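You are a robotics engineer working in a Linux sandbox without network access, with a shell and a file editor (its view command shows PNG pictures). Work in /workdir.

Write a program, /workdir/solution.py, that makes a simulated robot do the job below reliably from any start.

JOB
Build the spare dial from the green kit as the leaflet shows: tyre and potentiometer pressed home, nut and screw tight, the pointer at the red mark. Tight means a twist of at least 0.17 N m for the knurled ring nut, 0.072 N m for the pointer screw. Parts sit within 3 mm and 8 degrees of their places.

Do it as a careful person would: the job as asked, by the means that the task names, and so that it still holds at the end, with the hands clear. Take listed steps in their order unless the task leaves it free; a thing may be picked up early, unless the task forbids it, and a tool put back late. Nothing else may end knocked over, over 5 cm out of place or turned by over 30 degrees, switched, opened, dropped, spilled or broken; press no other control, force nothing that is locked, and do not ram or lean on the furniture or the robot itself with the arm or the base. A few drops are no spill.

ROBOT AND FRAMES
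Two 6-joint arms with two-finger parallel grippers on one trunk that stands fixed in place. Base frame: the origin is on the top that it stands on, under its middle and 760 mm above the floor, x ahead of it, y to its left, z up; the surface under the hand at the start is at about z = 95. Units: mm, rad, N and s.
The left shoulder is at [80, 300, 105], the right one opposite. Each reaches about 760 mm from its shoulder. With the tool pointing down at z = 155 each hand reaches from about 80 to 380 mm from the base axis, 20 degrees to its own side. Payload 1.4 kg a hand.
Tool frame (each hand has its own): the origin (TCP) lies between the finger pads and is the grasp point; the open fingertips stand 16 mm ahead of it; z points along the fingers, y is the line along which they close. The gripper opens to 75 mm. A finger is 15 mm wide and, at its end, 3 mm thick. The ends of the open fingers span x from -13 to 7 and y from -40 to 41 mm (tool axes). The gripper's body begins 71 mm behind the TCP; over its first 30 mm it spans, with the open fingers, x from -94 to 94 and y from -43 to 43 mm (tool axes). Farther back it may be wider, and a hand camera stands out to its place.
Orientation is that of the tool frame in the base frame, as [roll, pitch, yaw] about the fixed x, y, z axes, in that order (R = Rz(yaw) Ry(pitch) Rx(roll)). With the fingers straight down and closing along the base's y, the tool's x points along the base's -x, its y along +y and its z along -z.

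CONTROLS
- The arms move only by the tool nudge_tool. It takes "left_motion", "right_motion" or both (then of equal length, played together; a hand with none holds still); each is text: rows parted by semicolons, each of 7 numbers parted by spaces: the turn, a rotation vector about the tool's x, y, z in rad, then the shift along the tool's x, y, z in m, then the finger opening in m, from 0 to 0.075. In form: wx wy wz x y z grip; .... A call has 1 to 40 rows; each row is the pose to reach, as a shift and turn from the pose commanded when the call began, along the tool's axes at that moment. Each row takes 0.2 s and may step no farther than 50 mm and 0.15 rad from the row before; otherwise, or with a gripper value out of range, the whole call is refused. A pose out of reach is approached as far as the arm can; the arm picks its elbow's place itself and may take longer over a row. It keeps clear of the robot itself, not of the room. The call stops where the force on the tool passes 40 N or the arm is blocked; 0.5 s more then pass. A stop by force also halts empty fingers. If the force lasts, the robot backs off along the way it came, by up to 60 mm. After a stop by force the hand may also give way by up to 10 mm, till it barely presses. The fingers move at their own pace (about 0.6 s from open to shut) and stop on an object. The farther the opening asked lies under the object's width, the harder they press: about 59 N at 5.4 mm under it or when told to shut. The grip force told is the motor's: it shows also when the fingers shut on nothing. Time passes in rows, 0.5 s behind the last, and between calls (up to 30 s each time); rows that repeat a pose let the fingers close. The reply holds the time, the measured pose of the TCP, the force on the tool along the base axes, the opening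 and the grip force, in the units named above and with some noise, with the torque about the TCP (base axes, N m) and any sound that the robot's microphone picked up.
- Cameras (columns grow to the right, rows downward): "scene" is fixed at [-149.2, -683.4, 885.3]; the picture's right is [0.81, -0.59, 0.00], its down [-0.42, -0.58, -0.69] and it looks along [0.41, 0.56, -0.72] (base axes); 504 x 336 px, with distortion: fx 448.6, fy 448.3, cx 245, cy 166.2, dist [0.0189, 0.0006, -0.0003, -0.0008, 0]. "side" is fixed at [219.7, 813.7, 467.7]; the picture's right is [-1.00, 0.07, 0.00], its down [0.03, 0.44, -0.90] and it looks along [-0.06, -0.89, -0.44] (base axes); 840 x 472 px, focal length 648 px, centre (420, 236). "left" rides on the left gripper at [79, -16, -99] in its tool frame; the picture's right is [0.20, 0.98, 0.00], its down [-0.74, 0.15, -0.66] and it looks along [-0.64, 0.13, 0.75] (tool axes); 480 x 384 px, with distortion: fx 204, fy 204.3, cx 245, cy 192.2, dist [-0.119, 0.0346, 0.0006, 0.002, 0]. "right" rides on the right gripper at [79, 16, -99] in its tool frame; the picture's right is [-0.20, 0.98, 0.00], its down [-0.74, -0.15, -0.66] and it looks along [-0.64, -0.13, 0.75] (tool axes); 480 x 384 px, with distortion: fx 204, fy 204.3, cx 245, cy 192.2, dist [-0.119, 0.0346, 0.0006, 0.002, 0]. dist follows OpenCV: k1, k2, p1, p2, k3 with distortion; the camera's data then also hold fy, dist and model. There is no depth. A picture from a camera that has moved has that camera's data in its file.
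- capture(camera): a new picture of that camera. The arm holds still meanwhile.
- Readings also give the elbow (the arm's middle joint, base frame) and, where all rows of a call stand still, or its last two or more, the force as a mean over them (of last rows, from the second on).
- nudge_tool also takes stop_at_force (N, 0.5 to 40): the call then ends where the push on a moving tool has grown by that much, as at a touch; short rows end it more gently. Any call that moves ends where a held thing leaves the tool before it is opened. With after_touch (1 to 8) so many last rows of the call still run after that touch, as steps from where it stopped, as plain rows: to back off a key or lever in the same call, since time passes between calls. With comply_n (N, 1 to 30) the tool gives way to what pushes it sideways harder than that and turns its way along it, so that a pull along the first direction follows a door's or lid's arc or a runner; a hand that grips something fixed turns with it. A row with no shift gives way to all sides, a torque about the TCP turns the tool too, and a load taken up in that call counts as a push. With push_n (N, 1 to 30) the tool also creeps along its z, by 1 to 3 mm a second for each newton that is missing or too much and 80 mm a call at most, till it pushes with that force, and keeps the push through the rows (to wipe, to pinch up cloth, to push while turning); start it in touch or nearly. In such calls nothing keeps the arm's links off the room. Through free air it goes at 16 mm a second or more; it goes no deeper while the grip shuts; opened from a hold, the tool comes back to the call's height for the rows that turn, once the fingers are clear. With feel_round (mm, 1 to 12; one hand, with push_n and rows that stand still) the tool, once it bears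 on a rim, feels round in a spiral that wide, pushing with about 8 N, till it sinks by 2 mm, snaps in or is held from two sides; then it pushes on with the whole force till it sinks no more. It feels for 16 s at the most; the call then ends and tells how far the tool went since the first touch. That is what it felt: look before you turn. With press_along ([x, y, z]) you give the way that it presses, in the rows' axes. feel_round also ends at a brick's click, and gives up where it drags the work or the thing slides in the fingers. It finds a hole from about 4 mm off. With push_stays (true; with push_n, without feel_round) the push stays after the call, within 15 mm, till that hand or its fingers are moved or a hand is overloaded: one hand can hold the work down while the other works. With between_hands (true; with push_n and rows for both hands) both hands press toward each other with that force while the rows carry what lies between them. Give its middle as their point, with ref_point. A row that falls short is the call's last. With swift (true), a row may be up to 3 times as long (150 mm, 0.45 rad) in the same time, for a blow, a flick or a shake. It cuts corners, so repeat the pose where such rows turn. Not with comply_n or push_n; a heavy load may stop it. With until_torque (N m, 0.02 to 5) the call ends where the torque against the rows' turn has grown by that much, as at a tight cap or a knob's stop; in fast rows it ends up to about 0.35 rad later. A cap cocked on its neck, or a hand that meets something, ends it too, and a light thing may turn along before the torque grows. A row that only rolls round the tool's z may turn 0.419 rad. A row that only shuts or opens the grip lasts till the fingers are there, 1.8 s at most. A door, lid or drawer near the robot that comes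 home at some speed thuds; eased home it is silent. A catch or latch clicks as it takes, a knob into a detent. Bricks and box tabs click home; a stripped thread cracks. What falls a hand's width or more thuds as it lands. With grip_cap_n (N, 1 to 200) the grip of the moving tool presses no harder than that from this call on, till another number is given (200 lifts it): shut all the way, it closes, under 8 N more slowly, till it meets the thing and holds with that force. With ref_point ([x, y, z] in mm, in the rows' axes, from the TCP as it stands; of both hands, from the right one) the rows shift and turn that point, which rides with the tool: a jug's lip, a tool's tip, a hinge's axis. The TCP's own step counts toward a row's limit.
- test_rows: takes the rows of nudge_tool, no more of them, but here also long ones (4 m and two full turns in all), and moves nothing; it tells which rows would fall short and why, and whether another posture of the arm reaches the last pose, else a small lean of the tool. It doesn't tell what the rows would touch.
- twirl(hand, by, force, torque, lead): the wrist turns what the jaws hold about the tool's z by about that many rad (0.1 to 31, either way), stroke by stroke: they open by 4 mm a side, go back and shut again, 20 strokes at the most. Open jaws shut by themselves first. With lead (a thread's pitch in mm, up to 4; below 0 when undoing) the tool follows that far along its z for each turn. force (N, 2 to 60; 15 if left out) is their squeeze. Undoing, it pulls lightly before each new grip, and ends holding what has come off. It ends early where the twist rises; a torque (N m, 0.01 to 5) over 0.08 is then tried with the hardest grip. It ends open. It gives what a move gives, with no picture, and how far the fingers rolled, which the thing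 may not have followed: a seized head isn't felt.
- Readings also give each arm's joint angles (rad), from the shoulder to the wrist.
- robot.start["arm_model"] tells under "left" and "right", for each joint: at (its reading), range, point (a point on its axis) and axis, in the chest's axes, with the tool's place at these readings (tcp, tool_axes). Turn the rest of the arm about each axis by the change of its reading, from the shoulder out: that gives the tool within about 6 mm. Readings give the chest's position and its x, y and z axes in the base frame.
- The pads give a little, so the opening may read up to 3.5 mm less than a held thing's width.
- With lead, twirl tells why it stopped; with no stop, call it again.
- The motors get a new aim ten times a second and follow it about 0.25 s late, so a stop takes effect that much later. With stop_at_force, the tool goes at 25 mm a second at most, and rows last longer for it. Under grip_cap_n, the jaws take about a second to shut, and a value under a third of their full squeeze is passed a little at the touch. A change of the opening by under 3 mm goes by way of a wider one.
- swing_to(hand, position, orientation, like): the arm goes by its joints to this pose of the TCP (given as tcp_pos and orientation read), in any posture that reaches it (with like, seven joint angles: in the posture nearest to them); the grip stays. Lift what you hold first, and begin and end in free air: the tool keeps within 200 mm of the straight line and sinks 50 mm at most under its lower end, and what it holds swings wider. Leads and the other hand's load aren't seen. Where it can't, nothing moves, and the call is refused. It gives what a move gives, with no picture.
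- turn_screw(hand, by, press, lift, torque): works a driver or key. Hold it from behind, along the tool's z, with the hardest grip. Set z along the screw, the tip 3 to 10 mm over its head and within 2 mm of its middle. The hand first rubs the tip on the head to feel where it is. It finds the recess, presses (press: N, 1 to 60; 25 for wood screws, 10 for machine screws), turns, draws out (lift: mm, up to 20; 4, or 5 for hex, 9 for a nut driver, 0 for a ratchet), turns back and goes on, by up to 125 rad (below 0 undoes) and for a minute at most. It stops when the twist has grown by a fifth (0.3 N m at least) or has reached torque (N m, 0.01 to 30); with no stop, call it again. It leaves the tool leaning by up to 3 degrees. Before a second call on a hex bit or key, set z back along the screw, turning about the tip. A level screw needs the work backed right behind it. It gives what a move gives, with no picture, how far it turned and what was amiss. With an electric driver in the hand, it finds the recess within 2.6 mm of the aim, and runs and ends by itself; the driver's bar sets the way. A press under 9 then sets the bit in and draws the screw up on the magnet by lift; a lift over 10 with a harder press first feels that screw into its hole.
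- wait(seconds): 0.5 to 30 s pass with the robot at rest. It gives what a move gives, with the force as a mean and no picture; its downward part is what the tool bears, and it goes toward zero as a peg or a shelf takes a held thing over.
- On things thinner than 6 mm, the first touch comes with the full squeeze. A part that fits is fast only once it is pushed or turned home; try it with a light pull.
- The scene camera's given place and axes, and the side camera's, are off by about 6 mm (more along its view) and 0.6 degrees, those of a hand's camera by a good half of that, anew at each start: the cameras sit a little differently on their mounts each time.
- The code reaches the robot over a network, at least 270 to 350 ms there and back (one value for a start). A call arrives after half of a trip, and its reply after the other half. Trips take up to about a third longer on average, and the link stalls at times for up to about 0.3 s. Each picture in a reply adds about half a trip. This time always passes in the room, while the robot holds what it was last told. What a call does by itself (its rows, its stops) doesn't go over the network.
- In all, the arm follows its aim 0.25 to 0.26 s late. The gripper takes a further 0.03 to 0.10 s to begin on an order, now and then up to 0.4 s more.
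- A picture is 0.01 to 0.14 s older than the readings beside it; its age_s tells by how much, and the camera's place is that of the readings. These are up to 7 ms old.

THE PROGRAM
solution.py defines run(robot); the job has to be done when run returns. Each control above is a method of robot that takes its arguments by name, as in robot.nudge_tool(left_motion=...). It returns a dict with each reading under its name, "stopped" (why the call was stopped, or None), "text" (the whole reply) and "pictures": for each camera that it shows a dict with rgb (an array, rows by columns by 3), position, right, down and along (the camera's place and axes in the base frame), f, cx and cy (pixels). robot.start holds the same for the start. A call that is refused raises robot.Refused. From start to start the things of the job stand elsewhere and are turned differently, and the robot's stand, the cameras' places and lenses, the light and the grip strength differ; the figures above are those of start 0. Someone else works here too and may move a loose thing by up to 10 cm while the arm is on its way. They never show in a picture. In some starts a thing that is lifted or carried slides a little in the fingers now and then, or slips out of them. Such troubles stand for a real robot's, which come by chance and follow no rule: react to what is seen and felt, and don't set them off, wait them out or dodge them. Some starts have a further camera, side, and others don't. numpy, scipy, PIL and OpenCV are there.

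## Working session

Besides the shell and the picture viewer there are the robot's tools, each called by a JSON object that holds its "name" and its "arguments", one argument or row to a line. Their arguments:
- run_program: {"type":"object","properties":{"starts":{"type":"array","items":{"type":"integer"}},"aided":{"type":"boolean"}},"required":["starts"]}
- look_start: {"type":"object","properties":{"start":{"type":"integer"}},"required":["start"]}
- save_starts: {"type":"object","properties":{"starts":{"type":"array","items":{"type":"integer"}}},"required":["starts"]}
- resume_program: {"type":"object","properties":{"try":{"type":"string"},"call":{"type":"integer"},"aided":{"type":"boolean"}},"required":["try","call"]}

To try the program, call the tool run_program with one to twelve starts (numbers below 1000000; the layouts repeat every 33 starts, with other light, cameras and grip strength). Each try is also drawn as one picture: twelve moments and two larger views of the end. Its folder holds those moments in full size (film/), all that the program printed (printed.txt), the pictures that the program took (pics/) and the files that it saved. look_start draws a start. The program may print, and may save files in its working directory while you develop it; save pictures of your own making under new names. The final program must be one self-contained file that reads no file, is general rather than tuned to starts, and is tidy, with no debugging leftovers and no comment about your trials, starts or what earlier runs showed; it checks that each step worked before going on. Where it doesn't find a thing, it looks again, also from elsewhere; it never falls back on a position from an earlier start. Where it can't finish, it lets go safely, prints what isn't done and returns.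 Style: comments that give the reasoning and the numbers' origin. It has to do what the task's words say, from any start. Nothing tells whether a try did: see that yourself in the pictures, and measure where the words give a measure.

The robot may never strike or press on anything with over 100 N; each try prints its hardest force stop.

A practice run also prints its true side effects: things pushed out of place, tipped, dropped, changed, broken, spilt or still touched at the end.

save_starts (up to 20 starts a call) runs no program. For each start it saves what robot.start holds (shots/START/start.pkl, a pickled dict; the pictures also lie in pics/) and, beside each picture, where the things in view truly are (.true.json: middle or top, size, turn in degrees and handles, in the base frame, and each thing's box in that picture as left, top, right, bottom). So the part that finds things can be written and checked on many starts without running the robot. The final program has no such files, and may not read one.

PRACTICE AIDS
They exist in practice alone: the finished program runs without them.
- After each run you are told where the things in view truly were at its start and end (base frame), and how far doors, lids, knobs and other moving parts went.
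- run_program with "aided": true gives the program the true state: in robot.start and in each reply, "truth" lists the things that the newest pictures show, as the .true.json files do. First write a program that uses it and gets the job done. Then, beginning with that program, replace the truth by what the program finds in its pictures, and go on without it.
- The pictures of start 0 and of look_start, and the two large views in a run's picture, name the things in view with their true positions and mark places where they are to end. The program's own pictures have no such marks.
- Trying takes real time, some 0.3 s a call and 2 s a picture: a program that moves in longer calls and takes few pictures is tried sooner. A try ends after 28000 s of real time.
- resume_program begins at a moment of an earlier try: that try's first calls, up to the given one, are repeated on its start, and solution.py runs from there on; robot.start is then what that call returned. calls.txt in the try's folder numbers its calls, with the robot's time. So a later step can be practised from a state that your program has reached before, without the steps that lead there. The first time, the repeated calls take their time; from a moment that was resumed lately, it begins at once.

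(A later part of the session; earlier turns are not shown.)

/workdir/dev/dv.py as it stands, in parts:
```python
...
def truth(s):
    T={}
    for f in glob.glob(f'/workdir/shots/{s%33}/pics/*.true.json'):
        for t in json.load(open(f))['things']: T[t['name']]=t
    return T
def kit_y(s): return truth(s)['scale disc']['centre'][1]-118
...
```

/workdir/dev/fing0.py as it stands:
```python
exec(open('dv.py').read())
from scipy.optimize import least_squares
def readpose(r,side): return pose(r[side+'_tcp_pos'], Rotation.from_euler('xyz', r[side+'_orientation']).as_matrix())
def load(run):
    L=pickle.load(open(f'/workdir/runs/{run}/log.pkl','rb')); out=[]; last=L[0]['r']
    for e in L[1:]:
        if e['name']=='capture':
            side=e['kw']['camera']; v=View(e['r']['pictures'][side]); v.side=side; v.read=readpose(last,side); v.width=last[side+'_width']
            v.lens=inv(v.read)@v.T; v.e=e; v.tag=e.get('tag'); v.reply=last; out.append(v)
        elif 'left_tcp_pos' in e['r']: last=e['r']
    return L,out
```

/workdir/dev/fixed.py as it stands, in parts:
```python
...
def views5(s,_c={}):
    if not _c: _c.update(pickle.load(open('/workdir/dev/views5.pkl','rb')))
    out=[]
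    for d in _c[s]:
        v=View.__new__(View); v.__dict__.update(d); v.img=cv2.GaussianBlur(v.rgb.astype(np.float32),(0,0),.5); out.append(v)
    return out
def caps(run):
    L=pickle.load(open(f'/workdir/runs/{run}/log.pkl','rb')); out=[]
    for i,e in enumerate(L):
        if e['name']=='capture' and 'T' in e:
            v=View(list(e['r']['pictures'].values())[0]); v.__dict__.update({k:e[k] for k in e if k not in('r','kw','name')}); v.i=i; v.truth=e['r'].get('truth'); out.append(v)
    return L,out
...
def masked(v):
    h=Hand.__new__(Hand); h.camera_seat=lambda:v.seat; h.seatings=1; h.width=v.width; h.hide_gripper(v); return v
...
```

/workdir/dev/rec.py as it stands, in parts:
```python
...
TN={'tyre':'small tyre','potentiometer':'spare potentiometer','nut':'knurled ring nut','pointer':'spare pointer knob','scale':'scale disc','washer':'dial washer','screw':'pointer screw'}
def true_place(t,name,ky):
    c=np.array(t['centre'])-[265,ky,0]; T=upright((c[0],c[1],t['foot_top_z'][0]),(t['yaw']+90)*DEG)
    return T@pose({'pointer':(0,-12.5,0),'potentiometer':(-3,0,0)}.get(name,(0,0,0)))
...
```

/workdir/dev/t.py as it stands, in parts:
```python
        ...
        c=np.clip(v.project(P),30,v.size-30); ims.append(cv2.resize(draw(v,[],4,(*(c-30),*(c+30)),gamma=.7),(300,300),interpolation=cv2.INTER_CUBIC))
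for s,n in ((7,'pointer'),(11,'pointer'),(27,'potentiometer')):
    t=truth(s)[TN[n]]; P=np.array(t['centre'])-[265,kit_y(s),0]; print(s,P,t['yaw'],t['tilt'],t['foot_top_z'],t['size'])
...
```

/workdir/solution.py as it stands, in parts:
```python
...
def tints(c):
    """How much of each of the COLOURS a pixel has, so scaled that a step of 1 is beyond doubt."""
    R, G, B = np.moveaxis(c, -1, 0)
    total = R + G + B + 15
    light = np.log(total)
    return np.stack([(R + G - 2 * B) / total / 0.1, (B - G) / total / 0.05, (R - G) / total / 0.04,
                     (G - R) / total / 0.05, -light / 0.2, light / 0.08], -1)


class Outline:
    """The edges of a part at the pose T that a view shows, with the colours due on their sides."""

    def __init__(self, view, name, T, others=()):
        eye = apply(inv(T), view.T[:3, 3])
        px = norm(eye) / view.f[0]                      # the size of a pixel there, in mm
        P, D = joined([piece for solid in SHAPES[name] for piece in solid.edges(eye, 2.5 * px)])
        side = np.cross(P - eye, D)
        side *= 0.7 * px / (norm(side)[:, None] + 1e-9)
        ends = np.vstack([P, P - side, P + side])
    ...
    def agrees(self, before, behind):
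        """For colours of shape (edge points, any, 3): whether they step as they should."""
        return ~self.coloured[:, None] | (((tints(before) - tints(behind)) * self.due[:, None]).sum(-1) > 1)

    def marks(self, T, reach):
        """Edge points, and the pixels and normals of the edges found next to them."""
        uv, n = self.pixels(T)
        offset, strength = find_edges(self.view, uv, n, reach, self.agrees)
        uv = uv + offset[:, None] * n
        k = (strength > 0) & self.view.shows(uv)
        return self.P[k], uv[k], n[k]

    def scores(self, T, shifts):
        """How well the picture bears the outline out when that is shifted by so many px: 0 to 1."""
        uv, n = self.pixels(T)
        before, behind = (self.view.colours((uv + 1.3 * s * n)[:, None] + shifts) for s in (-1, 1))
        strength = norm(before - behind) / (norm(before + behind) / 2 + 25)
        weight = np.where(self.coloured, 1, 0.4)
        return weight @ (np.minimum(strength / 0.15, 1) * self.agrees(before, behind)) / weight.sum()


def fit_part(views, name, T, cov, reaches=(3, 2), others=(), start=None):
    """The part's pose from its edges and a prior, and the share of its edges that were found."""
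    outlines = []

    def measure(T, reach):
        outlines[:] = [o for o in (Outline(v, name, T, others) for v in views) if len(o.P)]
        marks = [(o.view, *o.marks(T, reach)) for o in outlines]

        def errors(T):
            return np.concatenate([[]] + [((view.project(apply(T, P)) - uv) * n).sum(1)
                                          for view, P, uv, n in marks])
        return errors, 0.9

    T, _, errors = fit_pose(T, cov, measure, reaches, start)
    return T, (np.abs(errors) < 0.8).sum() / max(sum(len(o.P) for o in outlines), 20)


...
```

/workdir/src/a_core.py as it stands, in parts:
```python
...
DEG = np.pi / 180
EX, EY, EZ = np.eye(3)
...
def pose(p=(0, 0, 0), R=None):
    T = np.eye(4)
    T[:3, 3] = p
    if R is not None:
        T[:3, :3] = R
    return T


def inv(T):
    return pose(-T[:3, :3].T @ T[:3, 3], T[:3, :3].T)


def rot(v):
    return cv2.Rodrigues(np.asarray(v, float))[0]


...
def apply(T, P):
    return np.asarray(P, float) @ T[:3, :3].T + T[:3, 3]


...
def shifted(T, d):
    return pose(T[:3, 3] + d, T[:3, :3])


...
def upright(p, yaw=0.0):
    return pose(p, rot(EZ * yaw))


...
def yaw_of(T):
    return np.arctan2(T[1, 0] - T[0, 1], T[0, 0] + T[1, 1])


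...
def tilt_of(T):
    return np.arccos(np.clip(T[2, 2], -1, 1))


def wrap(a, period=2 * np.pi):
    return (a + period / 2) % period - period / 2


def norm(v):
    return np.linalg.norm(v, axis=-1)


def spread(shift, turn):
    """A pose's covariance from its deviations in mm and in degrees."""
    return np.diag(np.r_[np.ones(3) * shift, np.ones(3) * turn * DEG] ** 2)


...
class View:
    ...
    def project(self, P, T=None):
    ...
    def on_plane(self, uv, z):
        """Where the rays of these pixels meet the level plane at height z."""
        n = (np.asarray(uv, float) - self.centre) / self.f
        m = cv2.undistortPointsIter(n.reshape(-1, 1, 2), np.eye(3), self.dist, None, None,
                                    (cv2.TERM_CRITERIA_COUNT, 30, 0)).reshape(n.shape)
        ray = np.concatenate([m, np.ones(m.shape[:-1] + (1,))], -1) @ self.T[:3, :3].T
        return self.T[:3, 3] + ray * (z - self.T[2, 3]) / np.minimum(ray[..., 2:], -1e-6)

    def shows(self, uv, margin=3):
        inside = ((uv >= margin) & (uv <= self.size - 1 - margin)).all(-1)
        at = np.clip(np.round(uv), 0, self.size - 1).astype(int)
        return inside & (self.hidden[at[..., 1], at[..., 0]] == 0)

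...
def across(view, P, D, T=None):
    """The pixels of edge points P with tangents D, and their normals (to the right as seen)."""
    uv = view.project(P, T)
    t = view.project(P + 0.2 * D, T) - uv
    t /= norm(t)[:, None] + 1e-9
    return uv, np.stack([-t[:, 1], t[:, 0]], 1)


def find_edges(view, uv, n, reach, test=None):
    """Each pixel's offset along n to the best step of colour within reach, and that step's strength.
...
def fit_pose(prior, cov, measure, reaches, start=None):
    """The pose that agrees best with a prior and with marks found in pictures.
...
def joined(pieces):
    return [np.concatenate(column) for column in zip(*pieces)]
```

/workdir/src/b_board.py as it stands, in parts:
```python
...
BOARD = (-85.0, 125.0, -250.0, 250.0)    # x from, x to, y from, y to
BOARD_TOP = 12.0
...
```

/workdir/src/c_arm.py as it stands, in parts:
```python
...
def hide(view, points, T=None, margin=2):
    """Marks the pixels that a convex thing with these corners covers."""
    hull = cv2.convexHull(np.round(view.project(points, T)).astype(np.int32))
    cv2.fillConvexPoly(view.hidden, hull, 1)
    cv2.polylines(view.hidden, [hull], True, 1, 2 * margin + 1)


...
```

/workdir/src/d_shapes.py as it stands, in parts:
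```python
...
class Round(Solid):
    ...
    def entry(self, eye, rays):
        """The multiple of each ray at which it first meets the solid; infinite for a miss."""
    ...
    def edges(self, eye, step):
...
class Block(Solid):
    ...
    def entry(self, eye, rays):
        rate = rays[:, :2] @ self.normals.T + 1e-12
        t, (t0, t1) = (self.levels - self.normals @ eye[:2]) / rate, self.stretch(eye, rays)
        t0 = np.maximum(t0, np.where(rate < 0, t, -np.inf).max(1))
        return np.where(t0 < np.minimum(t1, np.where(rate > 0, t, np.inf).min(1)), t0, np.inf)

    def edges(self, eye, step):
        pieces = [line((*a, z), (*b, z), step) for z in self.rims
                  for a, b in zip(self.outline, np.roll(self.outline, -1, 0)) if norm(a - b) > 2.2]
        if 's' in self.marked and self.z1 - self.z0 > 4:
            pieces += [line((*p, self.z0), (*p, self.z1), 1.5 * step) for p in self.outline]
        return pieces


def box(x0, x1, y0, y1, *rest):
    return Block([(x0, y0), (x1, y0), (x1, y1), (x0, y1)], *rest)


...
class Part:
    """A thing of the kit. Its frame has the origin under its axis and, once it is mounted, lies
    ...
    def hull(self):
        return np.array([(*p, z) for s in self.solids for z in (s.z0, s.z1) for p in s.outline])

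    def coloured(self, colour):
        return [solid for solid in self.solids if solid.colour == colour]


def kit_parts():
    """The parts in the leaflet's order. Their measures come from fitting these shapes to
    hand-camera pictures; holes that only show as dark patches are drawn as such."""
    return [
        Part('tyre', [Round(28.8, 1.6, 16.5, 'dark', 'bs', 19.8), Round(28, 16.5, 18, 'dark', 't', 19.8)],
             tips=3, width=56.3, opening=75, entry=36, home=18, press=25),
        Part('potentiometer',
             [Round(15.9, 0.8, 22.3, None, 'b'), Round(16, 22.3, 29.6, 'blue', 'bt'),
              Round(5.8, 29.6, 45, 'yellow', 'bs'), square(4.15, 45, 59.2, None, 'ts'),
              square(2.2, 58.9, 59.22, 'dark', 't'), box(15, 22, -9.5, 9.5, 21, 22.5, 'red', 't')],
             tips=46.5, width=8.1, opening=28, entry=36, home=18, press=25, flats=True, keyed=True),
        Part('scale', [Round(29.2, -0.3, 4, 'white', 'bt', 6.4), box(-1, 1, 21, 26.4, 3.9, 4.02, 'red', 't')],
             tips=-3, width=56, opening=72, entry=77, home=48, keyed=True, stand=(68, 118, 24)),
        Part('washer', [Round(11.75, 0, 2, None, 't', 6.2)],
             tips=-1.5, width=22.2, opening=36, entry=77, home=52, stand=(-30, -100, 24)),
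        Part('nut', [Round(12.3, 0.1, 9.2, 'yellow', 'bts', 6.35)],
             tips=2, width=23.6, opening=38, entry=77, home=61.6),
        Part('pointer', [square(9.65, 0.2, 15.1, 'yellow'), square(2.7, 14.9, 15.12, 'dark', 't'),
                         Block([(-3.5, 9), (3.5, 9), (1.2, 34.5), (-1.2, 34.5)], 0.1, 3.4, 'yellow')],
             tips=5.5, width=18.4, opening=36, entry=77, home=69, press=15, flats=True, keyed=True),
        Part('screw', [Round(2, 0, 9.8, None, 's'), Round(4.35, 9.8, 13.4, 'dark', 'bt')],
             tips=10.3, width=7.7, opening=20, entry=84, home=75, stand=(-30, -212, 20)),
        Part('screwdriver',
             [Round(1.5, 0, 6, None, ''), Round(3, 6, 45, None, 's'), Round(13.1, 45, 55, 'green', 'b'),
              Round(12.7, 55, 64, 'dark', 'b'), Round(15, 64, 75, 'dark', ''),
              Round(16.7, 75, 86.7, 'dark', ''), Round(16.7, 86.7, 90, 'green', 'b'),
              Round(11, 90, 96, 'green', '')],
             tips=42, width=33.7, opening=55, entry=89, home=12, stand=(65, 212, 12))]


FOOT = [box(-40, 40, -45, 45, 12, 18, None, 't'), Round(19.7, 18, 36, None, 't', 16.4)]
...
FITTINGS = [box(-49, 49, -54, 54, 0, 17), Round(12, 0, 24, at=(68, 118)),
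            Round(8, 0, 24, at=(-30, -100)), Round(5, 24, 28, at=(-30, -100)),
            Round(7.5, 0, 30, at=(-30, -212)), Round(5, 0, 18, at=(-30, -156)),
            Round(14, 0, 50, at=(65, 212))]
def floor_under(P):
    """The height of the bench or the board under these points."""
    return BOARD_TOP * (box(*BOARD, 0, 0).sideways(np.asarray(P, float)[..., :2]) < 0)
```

View /workdir/v/a.png

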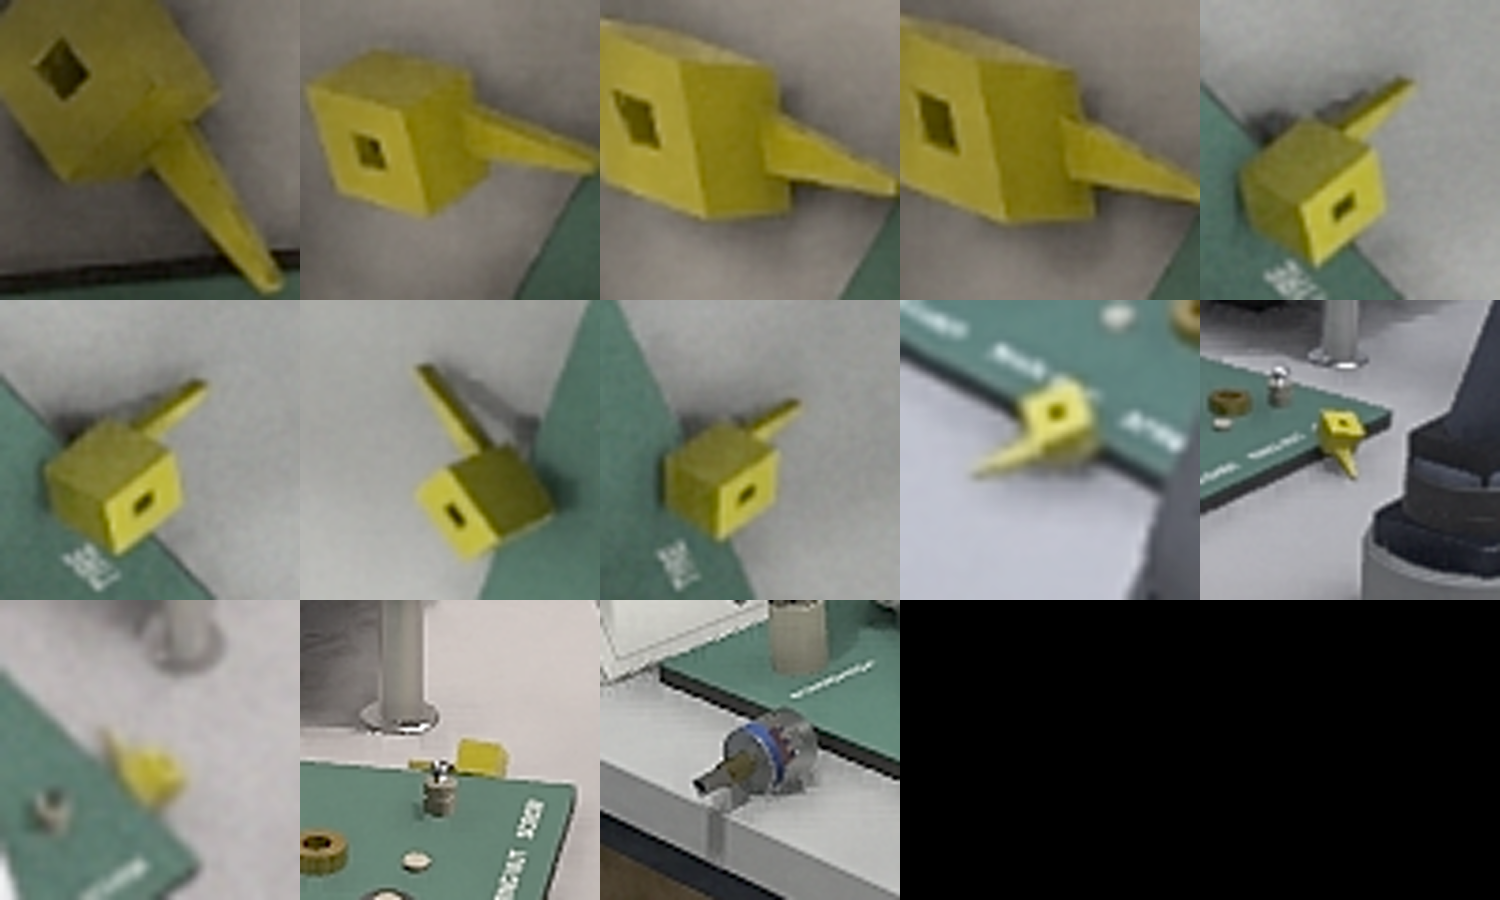

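```bash
cd /workdir; cat > src/e_see.py <<'E'


# ---------------------------------------------------------------------------- seeing the parts

COLOURS = ['yellow', 'blue', 'red', 'green', 'dark', 'white']
# The board as the backdrop of the parts, set a little low so that it never hides their lower rims.
BACKDROP = Part('board', [box(*BOARD, 0, BOARD_TOP - 3, 'green')] + FITTINGS[1:], T=np.eye(4))
SEEN = 0.42     # a part that is there shows over half of its edges, a chance match under a third


def tints(c):
    """How much of each of the COLOURS a pixel has, so scaled that a step of 1 is beyond doubt."""
    R, G, B = np.moveaxis(c, -1, 0)
    total = R + G + B + 15
    light = np.log(total)
    return np.stack([(R + G - 2 * B) / total / 0.1, (B - G) / total / 0.05, (R - G) / total / 0.04,
                     (G - R) / total / 0.05, -light / 0.2, light / 0.08], -1)


def first_hits(eye, P, part, T, others):
    """For rays from eye through P, in the frame of the part at T: at which multiple of its length
    each first meets a solid, and that solid's colour as a row of flags."""
    scene = [(solid, np.eye(4)) for solid in part.solids]
    for other in others:
        A = inv(other.T) @ T
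        scene += [(solid, A) for solid in other.solids]
    hits = np.array([s.entry(apply(A, eye), (P - eye) @ A[:3, :3].T) for s, A in scene])
    hits[hits < 0] = np.inf
    palette = np.array([[solid.colour == c for c in COLOURS] for solid, _ in scene], float)
    return hits.min(0), palette[hits.argmin(0)] * np.isfinite(hits.min(0))[:, None]


class Outline:
    """The edges of a part at the pose T that a view shows, with the colours due on their sides."""

    def __init__(self, view, part, T, others=()):
        eye = apply(inv(T), view.T[:3, 3])
        px = norm(eye) / view.f[0]                      # the size of a pixel there, in mm
        P, D = joined([piece for solid in part.solids for piece in solid.edges(eye, 2.5 * px)])
        side = np.cross(P - eye, D)
        side *= 0.7 * px / (norm(side)[:, None] + 1e-9)
        first, colours = first_hits(eye, np.vstack([P, P - side, P + side]), part, T, others)
        _, before, behind = colours.reshape(3, len(P), -1)
        uv, n = across(view, apply(T, P), D @ T[:3, :3].T)
        clear = first[:len(P)] > 1 - 0.4 / norm(eye)    # nothing lies before the edge
        k = clear & view.shows(uv - n) & view.shows(uv + n)
        self.view, self.P, self.D, self.due = view, P[k], D[k], (before - behind)[k]
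        self.due /= np.maximum(np.abs(self.due).sum(1, keepdims=True), 1)
        self.coloured = self.due.any(1)
        self.in_sight = k.sum() / max(clear.sum(), 0.3 * len(P))

    def pixels(self, T):
        return across(self.view, apply(T, self.P), self.D @ T[:3, :3].T)

    def agrees(self, before, behind):
        """For colours of shape (edge points, any, 3): whether they step as they should."""
        step = ((tints(before) - tints(behind)) * self.due[:, None]).sum(-1)
        return ~self.coloured[:, None] | (step > 1)

    def marks(self, T, reach):
        """Edge points, and the pixels and normals of the edges found next to them."""
        uv, n = self.pixels(T)
        offset, strength = find_edges(self.view, uv, n, reach, self.agrees)
        uv = uv + offset[:, None] * n
        k = (strength > 0) & self.view.shows(uv)
        return self.P[k], uv[k], n[k]

    def scores(self, T, shifts):
        """How well the picture bears the outline out when that is shifted by so many px: 0 to 1."""
        uv, n = self.pixels(T)
        before, behind = (self.view.colours((uv + 1.3 * s * n)[:, None] + shifts) for s in (-1, 1))
        strength = norm(before - behind) / (norm(before + behind) / 2 + 25)
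        weight = np.where(self.coloured, 1, 0.4)
        return weight @ (np.minimum(strength / 0.15, 1) * self.agrees(before, behind)) / weight.sum()


def fit_part(views, part, T, cov, others=(), reaches=(3, 2), start=None):
    """The part's pose from its edges and a prior, and the share of its edges that were found."""
    outlines = []

    def measure(T, reach):
        outlines[:] = [o for o in (Outline(v, part, T, others) for v in views) if len(o.P)]
        marks = [(o.view, *o.marks(T, reach)) for o in outlines]

        def errors(T):
            return np.concatenate([[]] + [((view.project(apply(T, P)) - uv) * n).sum(1)
                                          for view, P, uv, n in marks])
        return errors, 0.9

    T, _, errors = fit_pose(T, cov, measure, reaches, start)
    return T, (np.abs(errors) < 0.8).sum() / max(sum(len(o.P) for o in outlines), 20)


def slide_search(view, part, guesses, span, others=()):
    """The guesses, each slid level by up to span mm to where it fits best; the best first."""
    found = []
    for T in guesses:
        outline = Outline(view, part, T, others)
        if outline.in_sight > 0.4 and len(outline.P) > 10:
            middle = apply(T, outline.P.mean(0))
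            step = 1.4 * norm(middle - view.T[:3, 3]) / view.f[0]
            r = np.arange(-(span // step), span // step + 1) * step
            ways = np.array([(x, y, 0) for x in r for y in r if np.hypot(x, y) <= span])
            scores = outline.scores(T, view.project(middle + ways) - view.project(middle))
            found.append((scores.max(), shifted(T, ways[scores.argmax()])))
    return [T for _, T in sorted(found, key=lambda f: -f[0])]


def turned_by_red(views, part, T, others=()):
    """T turned about the part's axis to where its red mark or copper tab shows, and whether that
    is beyond doubt. Where the mark is hidden, it counts that it shows nowhere else."""
    mark = part.coloured('red')[0]
    P = np.array([(*p, mark.z1) for p in mark.outline])
    P = np.vstack([(P + P.mean(0)) / 2, (P + np.roll(P, 1, 0) + P.mean(0)) / 3])
    turns = np.arange(0, 360, 90 if part.flats else 1) * DEG
    P = np.vstack([P @ rot(EZ * turn).T for turn in turns])
    plain = Part(part.name, [solid for solid in part.solids if solid is not mark])
    votes = np.zeros(len(turns))
    for view in views:
        uv = view.project(apply(T, P))
        eye = apply(inv(T), view.T[:3, 3])
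        seen = view.shows(uv) & (first_hits(eye, P, plain, T, others)[0] > 1)
        middle = view.project(apply(T, part.hull))
        around = tints(view.colours(middle[None])[0])[:, 2]
        red = tints(view.colours(uv[None])[0])[:, 2] - np.percentile(around, 75)
        votes += (seen * np.clip(red - 0.7, -0.3, 2)).reshape(len(turns), -1).mean(1)
    best = turns[votes.argmax()]
    away = wrap(turns - best)
    peak = np.maximum(votes - 0.5 * votes.max(), 0) * (np.abs(away) < 6 * DEG)
    best += peak @ away / (peak.sum() + 1e-9)
    return T @ upright((0, 0, 0), best), votes.max() > votes[np.abs(away) > 20 * DEG].max() + 0.2


def stands(T):
    return tilt_of(T) < 6 * DEG


def rested(part, T):
    """T raised or lowered until the part rests on the bench or the board."""
    rims = [np.linspace((*a, z), (*b, z), 5) for solid in part.solids for z in (solid.z0, solid.z1)
            for a, b in zip(solid.outline, np.roll(solid.outline, 1, 0))]
    P = apply(T, np.vstack(rims + [(0, 0, 0)]))
    return shifted(T, EZ * (floor_under(P) - P[:, 2]).max())


def postures(part, fallen):
    """The ways in which a part may lie: upright, or else propped on an edge or on its side."""
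    yaws = np.arange(0, 360, 20)
    if not fallen:
        return [rot(EZ * yaw * DEG) for yaw in (yaws if part.flats else [0])]
    leans = {'pointer': [(tilt, roll) for tilt in (20, 40) for roll in range(0, 360, 45)]
             + [(90, 0), (90, 90), (90, 270), (180, 0)],
             'potentiometer': [(90, 45), (90, 135)], 'screw': [(102, 0)], 'screwdriver': [(100, 0)],
             }.get(part.name, [(15, 0)])
    return [rot(EZ * yaw * DEG) @ rot(EX * tilt * DEG) @ rot(EZ * roll * DEG)
            for yaw in yaws for tilt, roll in leans]


def odd_spots(view, part, others):
    """Pixels where something stands out from bench or board that no known thing explains."""
    known = copy.copy(view)
    known.hidden = view.hidden.copy()
    for other in others:
        for solid in other.solids[other is BACKDROP:]:
            hide(known, apply(other.T, Part('', [solid]).hull), margin=1)
    cell = 2.0
    grid = np.stack(np.broadcast_arrays(np.arange(-230, 160, cell)[:, None],
                                        np.arange(-400, 380, cell), BOARD_TOP), -1)
    uv = view.project(grid)
    c = view.colours(uv)
    odd = tints(c) - tints(cv2.medianBlur(c.astype(np.uint8), 51).astype(np.float32))
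    yellow = part.coloured('yellow')
    odd = np.clip(odd[..., 0] - 0.7 if yellow else norm(odd[..., 3:5]) - 1, 0, 3) * known.shows(uv)
    size = np.ptp(Part('', yellow[:1] or part.solids).hull[:, 0])
    odd = cv2.GaussianBlur(odd.astype(np.float32), (0, 0), size / 3 / cell)
    peaks = np.argwhere((odd == cv2.dilate(odd, np.ones((13, 13)))) & (odd > 0.3))
    return [uv[i, j] for i, j in sorted(peaks, key=lambda p: -odd[tuple(p)])[:4 if yellow else 8]]


def refit(views, part, T, others):
    """Fits a loose part, keeping it level if it stands. The newest picture alone then places it,
    so that the hand meets it as its own camera sees it."""
    if not stands(T):
        return fit_part(views, part, T, spread(3, 8), others, (4, 3, 2))
    T = upright(T[:3, 3], yaw_of(T))
    cov = spread((4, 4, 0.2), (0.1, 0.1, 15 if part.flats else 0.1))
    return fit_part(views[-1:], part, T, cov, others)


def search(view, part, others, fallen):
    """The share of edges found and the pose for the best match of a part anywhere in the view."""
    middle = Part('', part.coloured('yellow')[:1] or part.solids).hull.mean(0)
    best = (0, None)
    for uv in odd_spots(view, part, others):
        guesses = []
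        for R in postures(part, fallen):
            T = pose(view.on_plane(uv, BOARD_TOP), R)
            for _ in range(2):
                at = apply(rested(part, T), middle)
                T = shifted(T, (view.on_plane(uv, at[2]) - at) * (1, 1, 0))
            guesses.append(rested(part, T))
        span = 6 + 0.3 * np.ptp(part.hull[:, 0])
        for T in slide_search(view, part, guesses, span, others)[:6 if fallen else 2]:
            for _ in range(2):
                T, share = refit([view], part, rested(part, T), others)
            if share > best[0] and abs(rested(part, T)[2, 3] - T[2, 3]) < 4:
                best = (share, T)
    return best
E
cat > dev/fnd.py <<'E'
exec(open('fixed.py').read())
def world(get,ky):
    W={p.name:p for p in kit_parts()}
    for n,p in W.items():
        t=get(TN.get(n))
        if p.stand: p.T=upright(p.stand)
        elif t is not None:
            p.T=true_place(t,n,ky); p.tilt=t['tilt']; p.c=np.array(t['centre'])-[265,ky,0]
    W['dial']=Part('dial',list(FOOT),T=np.eye(4)); return W
def sets():
    for s in (5,6,8,10,13,14):
        for i,v in enumerate(views5(s)):
            if i<9: yield f'5_{s}_{i}',v,world(lambda n:truth(s).get(n),kit_y(s))
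    for s in (3,14,16,31):
        L,V=caps(f'007_start{s}')
        for i,v in enumerate(V):
            if v.tag in('first','second'): yield f'7_{s}_{i}',masked(v),world(lambda n:truth(s).get(n),kit_y(s))
if __name__=='__main__':
  for n in sys.argv[1:]:
    t0=time.time(); good=[];bad=[];absent=[]
    for tag,v,W in sets():
        p=W[n]; others=[BACKDROP,W['dial']]+[q for q in W.values() if q.stand and q is not p]
        vis=Outline(v,p,p.T,others).in_sight; d=norm(v.T[:3,3]-p.T[:3,3])
        sh,T=search(v,p,others,False)
        err=99 if T is None else norm((T[:3,3]-p.T[:3,3])[:2])
        rec=f'{tag}:{d:.0f}:{sh:.2f}'
        if err<6:
            if p.keyed:
                sure=True
                if p.coloured('red'): T,sure=turned_by_red([v],p,T,others)
                rec+=f':{wrap(yaw_of(T)-yaw_of(p.T))/DEG:.0f}'+'?'*(not sure)
            good.append(rec)
        elif vis>.7 and d<330: bad.append(rec+f':e{err:.0f}')
        elif sh>.3: absent.append(rec)
    print(n,round(time.time()-t0),'s\n good',*good,'\n BAD',*bad,'\n absent',*absent)
E
cd dev; python3 fnd.py tyre potentiometer nut pointer
```

```text
tyre 18 s
 good 5_5_1:220:0.75 5_5_8:285:0.85 5_6_0:260:0.81 5_6_1:233:0.87 5_6_6:286:0.88 5_6_7:231:0.70 5_8_1:240:0.85 5_8_6:257:0.76 5_8_7:196:0.71 5_8_8:232:0.80 5_10_0:262:0.82 5_10_1:228:0.75 5_10_2:216:0.24 5_10_6:288:0.80 5_10_7:237:0.33 5_13_0:251:0.76 5_13_1:226:0.84 5_13_2:214:0.30 5_13_6:300:0.86 5_13_7:248:0.76 5_14_1:224:0.84 5_14_6:280:0.78 5_14_7:224:0.48 5_14_8:266:0.81 7_3_0:460:0.76 7_3_2:255:0.87 7_3_3:225:0.80 7_14_0:449:0.87 7_14_3:216:0.86 7_16_0:435:0.79 7_16_2:263:0.87 7_16_3:231:0.86 7_31_0:459:0.89 7_31_2:258:0.80 7_31_3:227:0.80 
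 BAD 
 absent 5_5_0:247:0.48 5_5_5:211:0.33 5_5_6:293:0.38 5_5_7:243:0.40 5_6_3:228:0.32 5_6_4:229:0.37 5_8_0:250:0.45 5_8_4:251:0.54 5_8_5:251:0.34 5_13_3:214:0.31 5_13_4:214:0.54 5_13_5:214:0.40 5_13_8:289:0.45 5_14_0:241:0.40 5_14_4:221:0.34 5_14_5:221:0.38 7_3_1:382:0.33 7_14_1:386:0.39 7_14_2:248:0.38 7_16_1:363:0.34 7_31_1:383:0.33
potentiometer 73 s
 good 5_5_6:261:0.53:-1 5_5_7:196:0.52:-1 5_5_8:197:0.42:5 5_6_0:304:0.42:-56? 5_6_6:263:0.48:-1 5_6_7:199:0.40:12 5_8_0:308:0.47:2? 5_8_6:262:0.44:3 5_8_7:196:0.50:-1 5_8_8:198:0.49:-14 5_10_0:310:0.63:0 5_10_6:262:0.52:0 5_10_7:198:0.58:0 5_13_6:261:0.52:-2 5_13_7:196:0.44:-5 5_13_8:196:0.48:25 5_14_0:301:0.46:54? 5_14_6:263:0.51:-1 5_14_7:194:0.57:-1 5_14_8:197:0.55:2 7_3_0:559:0.42:12 7_3_3:280:0.58:52? 7_14_0:593:0.56:-4 7_14_2:309:0.65:94? 7_16_0:590:0.45:58 7_31_0:607:0.66:53? 7_31_2:341:0.51:-7 
 BAD 5_6_8:198:0.28:e416 5_10_8:194:0.20:e83 7_3_2:286:0.21:e311 7_16_2:315:0.21:e256 
 absent
nut 5 s
 good 5_5_0:360:0.60 5_5_1:289:0.93 5_5_2:206:0.95 5_5_3:206:0.97 5_5_4:206:0.97 5_5_5:206:0.97 5_5_8:488:0.50 5_6_0:372:0.90 5_6_1:308:0.85 5_6_2:227:0.89 5_6_4:228:0.94 5_6_5:227:0.91 5_8_0:354:0.87 5_8_1:302:0.90 5_8_2:217:0.94 5_8_3:217:0.89 5_8_4:216:0.95 5_8_5:216:0.92 5_10_0:369:0.87 5_10_1:299:0.89 5_10_2:212:1.00 5_10_3:212:0.94 5_10_4:212:0.95 5_10_5:211:0.95 5_10_8:478:0.75 5_13_1:303:0.89 5_13_2:214:0.92 5_13_3:214:0.91 5_13_4:214:0.91 5_13_5:214:0.91 5_14_0:391:0.55 5_14_1:325:0.96 5_14_2:237:0.95 5_14_3:235:0.95 5_14_4:236:0.95 5_14_5:235:0.93 5_14_8:535:0.85 7_3_0:330:0.80 7_3_1:249:0.79 7_3_2:324:0.89 7_3_3:264:0.92 7_14_0:271:0.91 7_14_1:202:0.88 7_14_2:392:1.00 7_14_3:322:0.98 7_16_0:313:0.83 7_16_1:230:0.92 7_16_2:376:0.95 7_16_3:316:0.87 7_31_0:345:0.84 7_31_1:253:0.96 7_31_2:369:0.95 7_31_3:312:0.95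 
 BAD 
 absent 5_5_7:436:0.36 5_6_3:227:0.41 5_6_8:491:0.71 5_10_6:453:0.30 5_13_0:361:0.54 5_13_7:441:0.31
pointer 26 s
 good 5_5_0:423:0.84:0 5_5_2:285:0.76:0 5_5_3:285:0.40:87 5_6_1:380:0.40:-89 5_6_2:286:0.77:-2 5_6_3:285:0.76:-2 5_6_4:286:0.83:-2 5_6_5:285:0.80:-2 5_8_1:430:0.55:170 5_8_4:343:0.57:176 5_8_5:343:0.67:174 5_10_1:230:0.73:4 5_10_8:310:0.41:-25 5_13_0:445:0.71:-1 5_13_2:317:0.75:-0 5_13_3:317:0.84:-94 5_14_0:387:0.71:1 5_14_2:266:0.87:1 5_14_3:265:0.81:1 7_3_0:358:0.71:-3 7_3_1:271:0.68:-4 7_3_2:369:0.81:-0 7_14_0:360:0.74:2 7_14_2:393:0.73:1 7_16_0:423:0.60:-1 7_16_1:336:0.69:91 7_16_2:325:0.81:0 7_16_3:280:0.82:1 7_31_0:322:0.89:-1 7_31_1:245:0.79:-179 7_31_2:292:0.55:90 7_31_3:245:0.92:1 
 BAD 
 absent 5_5_1:361:0.41 5_5_4:285:0.35 5_5_5:285:0.40 5_5_6:538:0.31 5_5_7:507:0.36 5_6_0:448:0.32 5_6_6:552:0.32 5_6_7:527:0.36 5_6_8:590:0.54 5_8_0:481:0.39 5_8_2:344:0.44 5_8_3:344:0.32 5_8_7:578:0.47 5_8_8:634:0.31 5_10_0:272:0.50 5_10_2:201:0.54 5_10_3:201:0.43 5_10_4:202:0.37 5_10_5:202:0.36 5_10_6:309:0.36 5_10_7:263:0.33 5_13_1:393:0.36 5_13_4:317:0.41 5_13_5:317:0.36 5_13_6:565:0.39 5_13_7:535:0.39 5_13_8:585:0.34 5_14_1:332:0.41 5_14_4:266:0.48 5_14_5:266:0.48 5_14_7:459:0.55 5_14_8:507:0.46 7_3_3:312:0.52 7_14_1:268:0.38
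```

```bash
cd /workdir; python3 - <<'E'
s=open('src/e_see.py').read()
a=s.index("def turned_by_red"); b=s.index("def stands")
s=s[:a]+'''def likeness(view, part, T, others=()):
    """How well the part's colours lie where the pose T has them, and not round it: up to 1."""
    eye, hull = apply(inv(T), view.T[:3, 3]), part.hull
    middle = (hull.min(0) + hull.max(0)) / 2
    axes = view.T[:3, :2].T @ T[:3, :3]                 # the picture's, in the part's frame
    ray = (middle - eye) / norm(middle - eye)
    axes = np.linalg.qr((axes - np.outer(axes @ ray, ray)).T)[0].T
    extent = (hull - middle) @ axes.T
    grid = np.meshgrid(*np.linspace(extent.min(0) - 6, extent.max(0) + 6, 40).T)
    P = middle + np.reshape(grid, (2, -1)).T @ axes
    uv = view.project(apply(T, P))
    k = view.shows(uv, 0)
    if k.sum() < 300:
        return 0.0
    due, found = first_hits(eye, P[k], part, T, others)[1], tints(view.colours(uv[k][None])[0])
    own = [i for i, c in enumerate(COLOURS) if part.coloured(c) and c in ('yellow', 'blue')]
    own = own or [COLOURS.index(part.solids[0].colour or 'green'), COLOURS.index('green')]
    both = [np.corrcoef(due[:, i], found[:, i])[0, 1] for i in own if due[:, i].std() > 0.05]
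    return float(np.mean(both)) if both else 0.0


def turned_by_red(views, part, T, others=()):
    """T turned about the part's axis to where its red mark or copper tab shows, and whether it was
    seen. Where the mark is hidden, it counts that it shows nowhere else."""
    mark = part.coloured('red')[0]
    P = np.array([(*p, mark.z1) for p in mark.outline])
    P = np.vstack([(2 * P + P.mean(0)) / 3, (P + np.roll(P, 1, 0) + P.mean(0)) / 3])
    turns = np.arange(0, 360, 2) * DEG
    P = np.vstack([P @ rot(EZ * turn).T for turn in turns])
    plain = Part(part.name, [solid for solid in part.solids if solid is not mark])
    votes = np.full(len(turns), 1e-3)
    for view in views:
        uv = view.project(apply(T, P))
        seen = view.shows(uv) & (first_hits(apply(inv(T), view.T[:3, 3]), P, plain, T, others)[0] > 1)
        if seen.any():
            c = tints(view.colours(uv[None])[0])
            red = np.minimum(c[:, 2], c[:, 2] + 1 - 0.6 * c[:, 0])      # brass is not red
            red = red - max(np.percentile(red[seen], 70), np.median(tints(view.img[::8, ::8])[..., 2]))
            votes += (seen * np.clip(red - 0.4, -0.2, 2)).reshape(len(turns), -1).mean(1)
    peak = np.maximum(votes - 0.6 * votes.max(), 0) * (np.cos(turns - turns[votes.argmax()]) > 0.7)
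    best = np.angle(peak @ np.exp(1j * turns) + 1e-9 * np.exp(1j * turns[votes.argmax()]))
    return T @ upright((0, 0, 0), best), votes.max()


'''+s[b:]
s=s.replace('''    yellow = part.coloured('yellow')
    odd = np.clip(odd[..., 0] - 0.7 if yellow else norm(odd[..., 3:5]) - 1, 0, 3) * known.shows(uv)
    size = np.ptp(Part('', yellow[:1] or part.solids).hull[:, 0])
    odd = cv2.GaussianBlur(odd.astype(np.float32), (0, 0), size / 3 / cell)
    peaks = np.argwhere((odd == cv2.dilate(odd, np.ones((13, 13)))) & (odd > 0.3))
    return [uv[i, j] for i, j in sorted(peaks, key=lambda p: -odd[tuple(p)])[:4 if yellow else 8]]
''','''    bright = [i for i in (0, 1) if part.coloured(COLOURS[i])]       # yellow, blue
    odd = np.clip((odd[..., bright].max(-1) if bright else norm(odd[..., 3:5])) - 0.8, 0, 3)
    odd = cv2.GaussianBlur((odd * known.shows(uv)).astype(np.float32), (0, 0),
                           part.solids[0].outline[:, 0].max() / 1.5 / cell)
    peaks = np.argwhere((odd == cv2.dilate(odd, np.ones((13, 13)))) & (odd > 0.15))
    return [uv[i, j] for i, j in sorted(peaks, key=lambda p: -odd[tuple(p)])[:6]]
''')
a=s.index("def search(")
s=s[:a]+'''def search(view, part, others, fallen):
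    """The best match of a part anywhere in the view: how good it is, and its pose."""
    middle = part.hull.mean(0)
    best = (0, None)
    for uv in odd_spots(view, part, others):
        guesses = []
        for R in postures(part, fallen):
            T = pose(view.on_plane(uv, BOARD_TOP), R)
            for _ in range(2):
                at = apply(rested(part, T), middle)
                T = shifted(T, (view.on_plane(uv, at[2]) - at) * (1, 1, 0))
            guesses.append(rested(part, T))
        span = 8 + 0.3 * np.ptp(part.hull[:, 0])
        guesses = slide_search(view, part, guesses, span, others)[:24]
        for T in sorted(guesses, key=lambda T: -likeness(view, part, T, others))[:5 if fallen else 2]:
            for _ in range(2):
                T, share = refit([view], part, rested(part, T), others)
            lk = likeness(view, part, T, others)
            quality = np.sqrt(share * max(lk, 0))
            if quality > best[0] and abs(rested(part, T)[2, 3] - T[2, 3]) < 4:
                best = (quality, T); global DBG; DBG = (share, lk)
    return best
'''
open('src/e_see.py','w').write(s)
f=open('dev/fnd.py').read()
f=f.replace("rec=f'{tag}:{d:.0f}:{sh:.2f}'","rec=f'{d:.0f}:'+(f'{DBG[0]*100:.0f}/{DBG[1]*100:.0f}' if T is not None else '-')")
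f=f.replace("sure=True","sure=0").replace("+'?'*(not sure)","+(f'({sure:.1f})' if sure else '')").replace("bad.append(rec+","bad.append(tag+' '+rec+").replace("elif sh>.3: absent.append(rec)","elif sh>.4: absent.append(tag+' '+rec)")
open('dev/fnd.py','w').write(f)
E
cd dev; (python3 fnd.py tyre nut pointer washer > /tmp/a.txt &  python3 fnd.py potentiometer scale screw screwdriver; wait; cat /tmp/a.txt)
```

```text
potentiometer 104 s
 good 261:41/41:1(1.2) 196:46/38:1(1.5) 304:61/50:-55(0.0) 199:39/47:3(1.6) 198:51/45:-1(1.3) 308:29/44:74(0.0) 262:39/42:0(0.7) 196:42/47:1(0.9) 198:46/44:0(1.3) 310:55/50:2(1.0) 262:52/44:1(1.3) 198:52/45:1(1.5) 194:55/44:-4(1.0) 261:53/38:1(1.2) 196:42/41:1(1.5) 196:47/39:1(1.1) 194:40/48:1(1.2) 197:54/43:0(1.7) 559:40/47:-0(0.0) 286:58/54:14(0.2) 280:53/59:2(0.0) 593:58/42:-4(0.0) 309:51/54:8(0.0) 590:49/41:49(0.0) 315:53/45:-6(0.3) 607:61/39:13(0.0) 341:49/40:6(0.0) 
 BAD 5_5_8 197:44/39:e340 5_6_6 263:31/17:e96 5_14_6 263:26/21:e150 
 absent 5_8_1 316:29/70 5_10_1 317:46/59 7_16_3 319:45/66
scale 18 s
 good 
 BAD 5_5_0 264:26/81:e8 5_5_1 255:48/79:e11 5_5_6 309:51/76:e13 5_5_7 257:27/65:e20 5_5_8 289:57/77:e123 5_6_0 279:43/80:e8 5_6_1 254:45/76:e10 5_6_6 311:49/75:e14 5_6_7 260:43/67:e19 5_6_8 289:53/69:e21 5_8_0 269:43/80:e8 5_8_1 256:39/78:e10 5_8_6 305:44/74:e13 5_8_7 252:21/61:e21 5_8_8 285:53/68:e21 5_10_0 281:42/81:e8 5_10_1 256:44/78:e10 5_10_6 297:46/75:e12 5_10_7 245:45/70:e16 5_10_8 273:56/67:e20 5_13_0 272:48/81:e9 5_13_1 257:49/76:e11 5_13_6 320:55/74:e15 5_13_7 270:52/69:e19 5_13_8 299:63/69:e22 5_14_0 267:45/80:e9 5_14_1 253:44/78:e11 5_14_6 309:50/76:e13 5_14_7 256:50/70:e18 5_14_8 288:63/70:e21 7_3_2 281:27/60:e130 7_3_3 252:38/77:e11 7_14_2 278:46/81:e9 7_14_3 245:42/78:e11 7_16_2 286:43/80:e9 7_16_3 259:41/78:e11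 7_31_2 298:42/78:e11 7_31_3 256:43/78:e11 
 absent 5_5_2 258:28/63 5_5_3 259:64/69 5_5_4 258:36/70 5_5_5 258:26/71 5_6_2 254:27/66 5_6_3 255:35/78 5_6_4 255:31/68 5_6_5 255:32/71 5_8_2 255:28/75 5_8_3 255:46/72 5_8_4 255:37/72 5_8_5 256:28/72 5_10_2 257:25/65 5_10_4 257:36/68 5_13_2 257:42/64 5_13_3 258:39/68 5_13_4 258:23/71 5_14_2 255:35/62 5_14_3 254:25/68 5_14_5 255:30/70 7_3_0 486:51/43 7_3_1 398:30/58 7_14_0 477:30/78 7_16_0 476:39/41 7_31_0 485:34/72
screw 14 s
 good 
 BAD 5_5_3 258:10/85:e70 5_5_4 259:35/66:e356 5_5_5 259:19/75:e339 5_6_3 261:45/72:e49 5_6_4 261:50/72:e47 5_6_5 261:50/68:e40 5_8_3 261:25/74:e336 5_8_4 261:40/60:e356 5_8_5 260:-:e99 5_10_3 261:30/60:e356 5_10_4 261:40/63:e356 5_10_5 261:45/70:e53 5_13_2 259:20/56:e42 5_13_3 259:15/81:e179 5_13_4 259:-:e99 5_13_5 259:25/57:e42 5_14_2 258:38/70:e53 5_14_3 257:20/80:e79 5_14_4 257:60/12:e40 5_14_5 257:60/14:e40 7_3_0 263:-:e99 7_3_1 204:45/76:e141 7_14_0 267:30/19:e320 7_14_1 196:-:e99 7_16_0 261:45/12:e300 7_16_1 194:-:e99 7_31_0 271:35/11:e334 7_31_1 199:-:e99 
 absent 5_5_2 258:30/64 5_6_2 261:50/71 5_8_2 262:30/64 5_10_2 262:35/65 5_10_8 552:30/91 7_14_2 415:65/31 7_31_2 400:55/35
screwdriver 22 s
 good 300:88/78 
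 BAD 5_5_0 283:10/47:e373 5_5_1 297:33/41:e332 5_5_8 236:36/79:e119 5_6_0 300:21/65:e300 5_6_1 295:41/86:e407 5_6_8 240:25/29:e421 5_8_0 295:13/7:e81 5_8_1 296:30/37:e139 5_8_8 236:22/50:e133 5_10_0 299:29/7:e95 5_10_1 296:-:e99 5_10_8 223:17/57:e145 5_13_0 295:18/6:e82 5_13_1 298:33/69:e335 5_13_8 250:20/23:e420 5_14_0 289:16/18:e83 5_14_1 295:28/38:e365 5_14_8 236:20/74:e120 7_3_2 306:21/72:e266 7_3_3 296:24/39:e124 7_14_2 299:26/61:e349 7_14_3 287:23/49:e352 7_16_2 309:20/59:e301 7_31_2 326:17/44:e133 7_31_3 298:29/51:e147 
 absent 5_5_6 282:35/48 5_6_5 318:27/65 5_8_2 319:26/81 5_13_4 322:23/77 7_16_0 554:36/71
tyre 18 s
 good 220:75/75 293:35/72 285:85/80 260:81/82 233:87/80 228:21/69 229:26/69 286:89/76 231:68/79 240:85/80 257:75/72 196:71/73 232:80/77 262:80/77 228:75/81 216:24/77 215:24/73 216:26/74 216:23/73 288:80/69 237:34/70 251:76/78 226:84/78 214:37/77 214:30/75 300:87/70 248:76/75 224:84/74 280:78/72 224:48/77 266:81/80 460:76/78 225:81/78 449:87/80 216:86/73 435:79/78 263:87/81 231:86/79 459:89/81 258:80/80 227:80/73 
 BAD 
 absent 5_5_0 247:49/51 5_5_7 243:38/50 5_6_8 269:52/68 5_8_4 251:54/61 5_8_5 251:42/40 5_13_4 214:54/56 5_13_5 214:54/67 5_13_8 289:40/78 5_14_0 241:40/55 5_14_4 221:34/48 5_14_5 221:43/50 7_3_1 382:33/64 7_14_2 248:34/50 7_16_1 363:41/42
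nut 10 s
 good 360:60/90 289:93/91 206:95/93 206:97/93 206:97/92 206:97/93 488:50/93 372:90/93 308:85/92 227:89/92 228:94/93 227:91/93 354:87/91 302:90/91 217:94/91 217:89/92 216:95/92 216:92/92 369:87/90 299:89/90 212:100/94 212:94/92 212:95/92 211:95/92 478:75/84 303:89/93 214:92/93 214:91/93 214:91/93 214:91/93 391:55/95 325:96/93 237:95/94 235:95/94 236:95/94 235:93/94 535:85/90 330:80/89 249:79/88 324:89/91 264:92/91 271:91/92 202:88/88 392:100/93 322:98/94 313:83/89 230:92/92 376:95/92 316:87/93 345:84/88 253:96/89 369:95/91 312:95/92 
 BAD 
 absent 5_5_7 436:36/45 5_6_3 227:41/83 5_6_7 435:41/60 5_6_8 491:71/77 5_13_0 361:54/87 5_13_7 441:32/62
pointer 79 s
 good 423:84/91:0 361:85/81:4 285:75/90:0 380:80/92:-3 286:80/90:-2 285:77/90:-2 286:83/90:-2 285:80/90:-2 481:38/85:55 430:55/87:155 343:59/87:176 343:70/87:174 230:73/85:4 445:71/89:-2 317:75/89:-1 317:81/88:-93 387:73/89:1 266:87/89:1 265:82/89:1 358:71/85:-3 271:69/87:-3 369:79/87:-0 360:76/87:2 393:73/89:1 423:62/84:-1 336:70/83:91 325:79/86:1 280:80/87:1 322:89/88:-1 245:89/88:-0 292:55/92:90 245:92/89:1 
 BAD 5_10_8 310:57/75:e202 
 absent 5_5_3 285:39/82 5_5_4 285:37/82 5_5_5 285:41/81 5_5_6 538:26/68 5_5_8 555:30/89 5_6_0 448:54/58 5_6_6 552:41/50 5_6_7 527:23/76 5_6_8 590:54/87 5_8_2 344:37/85 5_8_3 344:43/64 5_8_6 605:32/68 5_8_7 578:43/50 5_10_0 272:47/66 5_10_2 201:36/83 5_10_3 201:40/79 5_10_4 202:47/65 5_10_5 202:38/84 5_10_6 309:39/60 5_10_7 263:37/62 5_13_1 393:38/82 5_13_4 317:45/83 5_13_5 317:43/66 5_13_6 565:26/64 5_13_7 535:29/77 5_14_1 332:57/71 5_14_4 266:48/68 5_14_5 266:46/69 5_14_6 493:23/74 5_14_7 459:36/53 5_14_8 507:50/84 7_3_3 312:55/69 7_14_1 268:39/73 7_14_3 327:57/71
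washer 14 s
 good 
 BAD 5_5_1 265:87/68:e34 5_5_3 186:70/83:e183 5_5_4 186:52/67:e172 5_5_5 186:46/66:e261 5_6_1 269:87/77:e59 5_6_3 186:35/92:e173 5_6_4 187:75/82:e59 5_6_5 186:59/79:e59 5_8_0 318:59/80:e184 5_8_1 268:30/61:e397 5_8_3 187:57/86:e183 5_8_4 187:58/64:e260 5_8_5 187:40/82:e45 5_10_1 270:37/65:e398 5_10_2 188:44/89:e174 5_10_4 188:42/75:e37 5_10_5 187:45/78:e180 5_13_0 323:30/87:e189 5_13_1 267:67/75:e58 5_13_2 186:62/88:e179 5_13_3 186:54/73:e56 5_13_4 186:33/72:e56 5_13_5 185:33/71:e56 5_14_0 325:25/88:e174 5_14_1 264:66/72:e91 5_14_2 184:70/89:e173 5_14_3 183:51/74:e90 5_14_4 184:43/75:e90 5_14_5 183:43/76:e90 7_3_0 300:54/55:e346 7_3_1 223:53/73:e38 7_3_2 322:62/80:e32 7_3_3 260:58/81:e33 7_14_0 296:33/89:e386 7_14_1 219:43/77:e81 7_14_2 328:50/64:e92 7_14_3 259:59/73:e92 7_16_0 292:47/72:e72 7_16_1 216:41/76:e70 7_16_2 328:67/73:e75 7_16_3 269:59/88:e387 7_31_0 302:68/69:e89 7_31_1 217:55/92:e180 7_31_2 318:63/75:e91 7_31_3 265:27/76:e401 
 absent 5_5_0 333:40/50 5_5_2 186:70/87 5_5_6 440:29/64 5_5_7 408:57/88 5_5_8 460:45/88 5_6_0 333:59/76 5_6_2 186:71/79 5_6_6 425:28/76 5_6_8 451:46/82 5_8_2 188:48/90 5_8_6 427:30/66 5_8_7 395:38/73 5_8_8 451:50/72 5_10_0 339:40/78 5_10_3 187:35/87 5_10_6 421:27/73 5_10_7 390:31/75 5_10_8 445:47/90 5_14_7 402:30/60
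```

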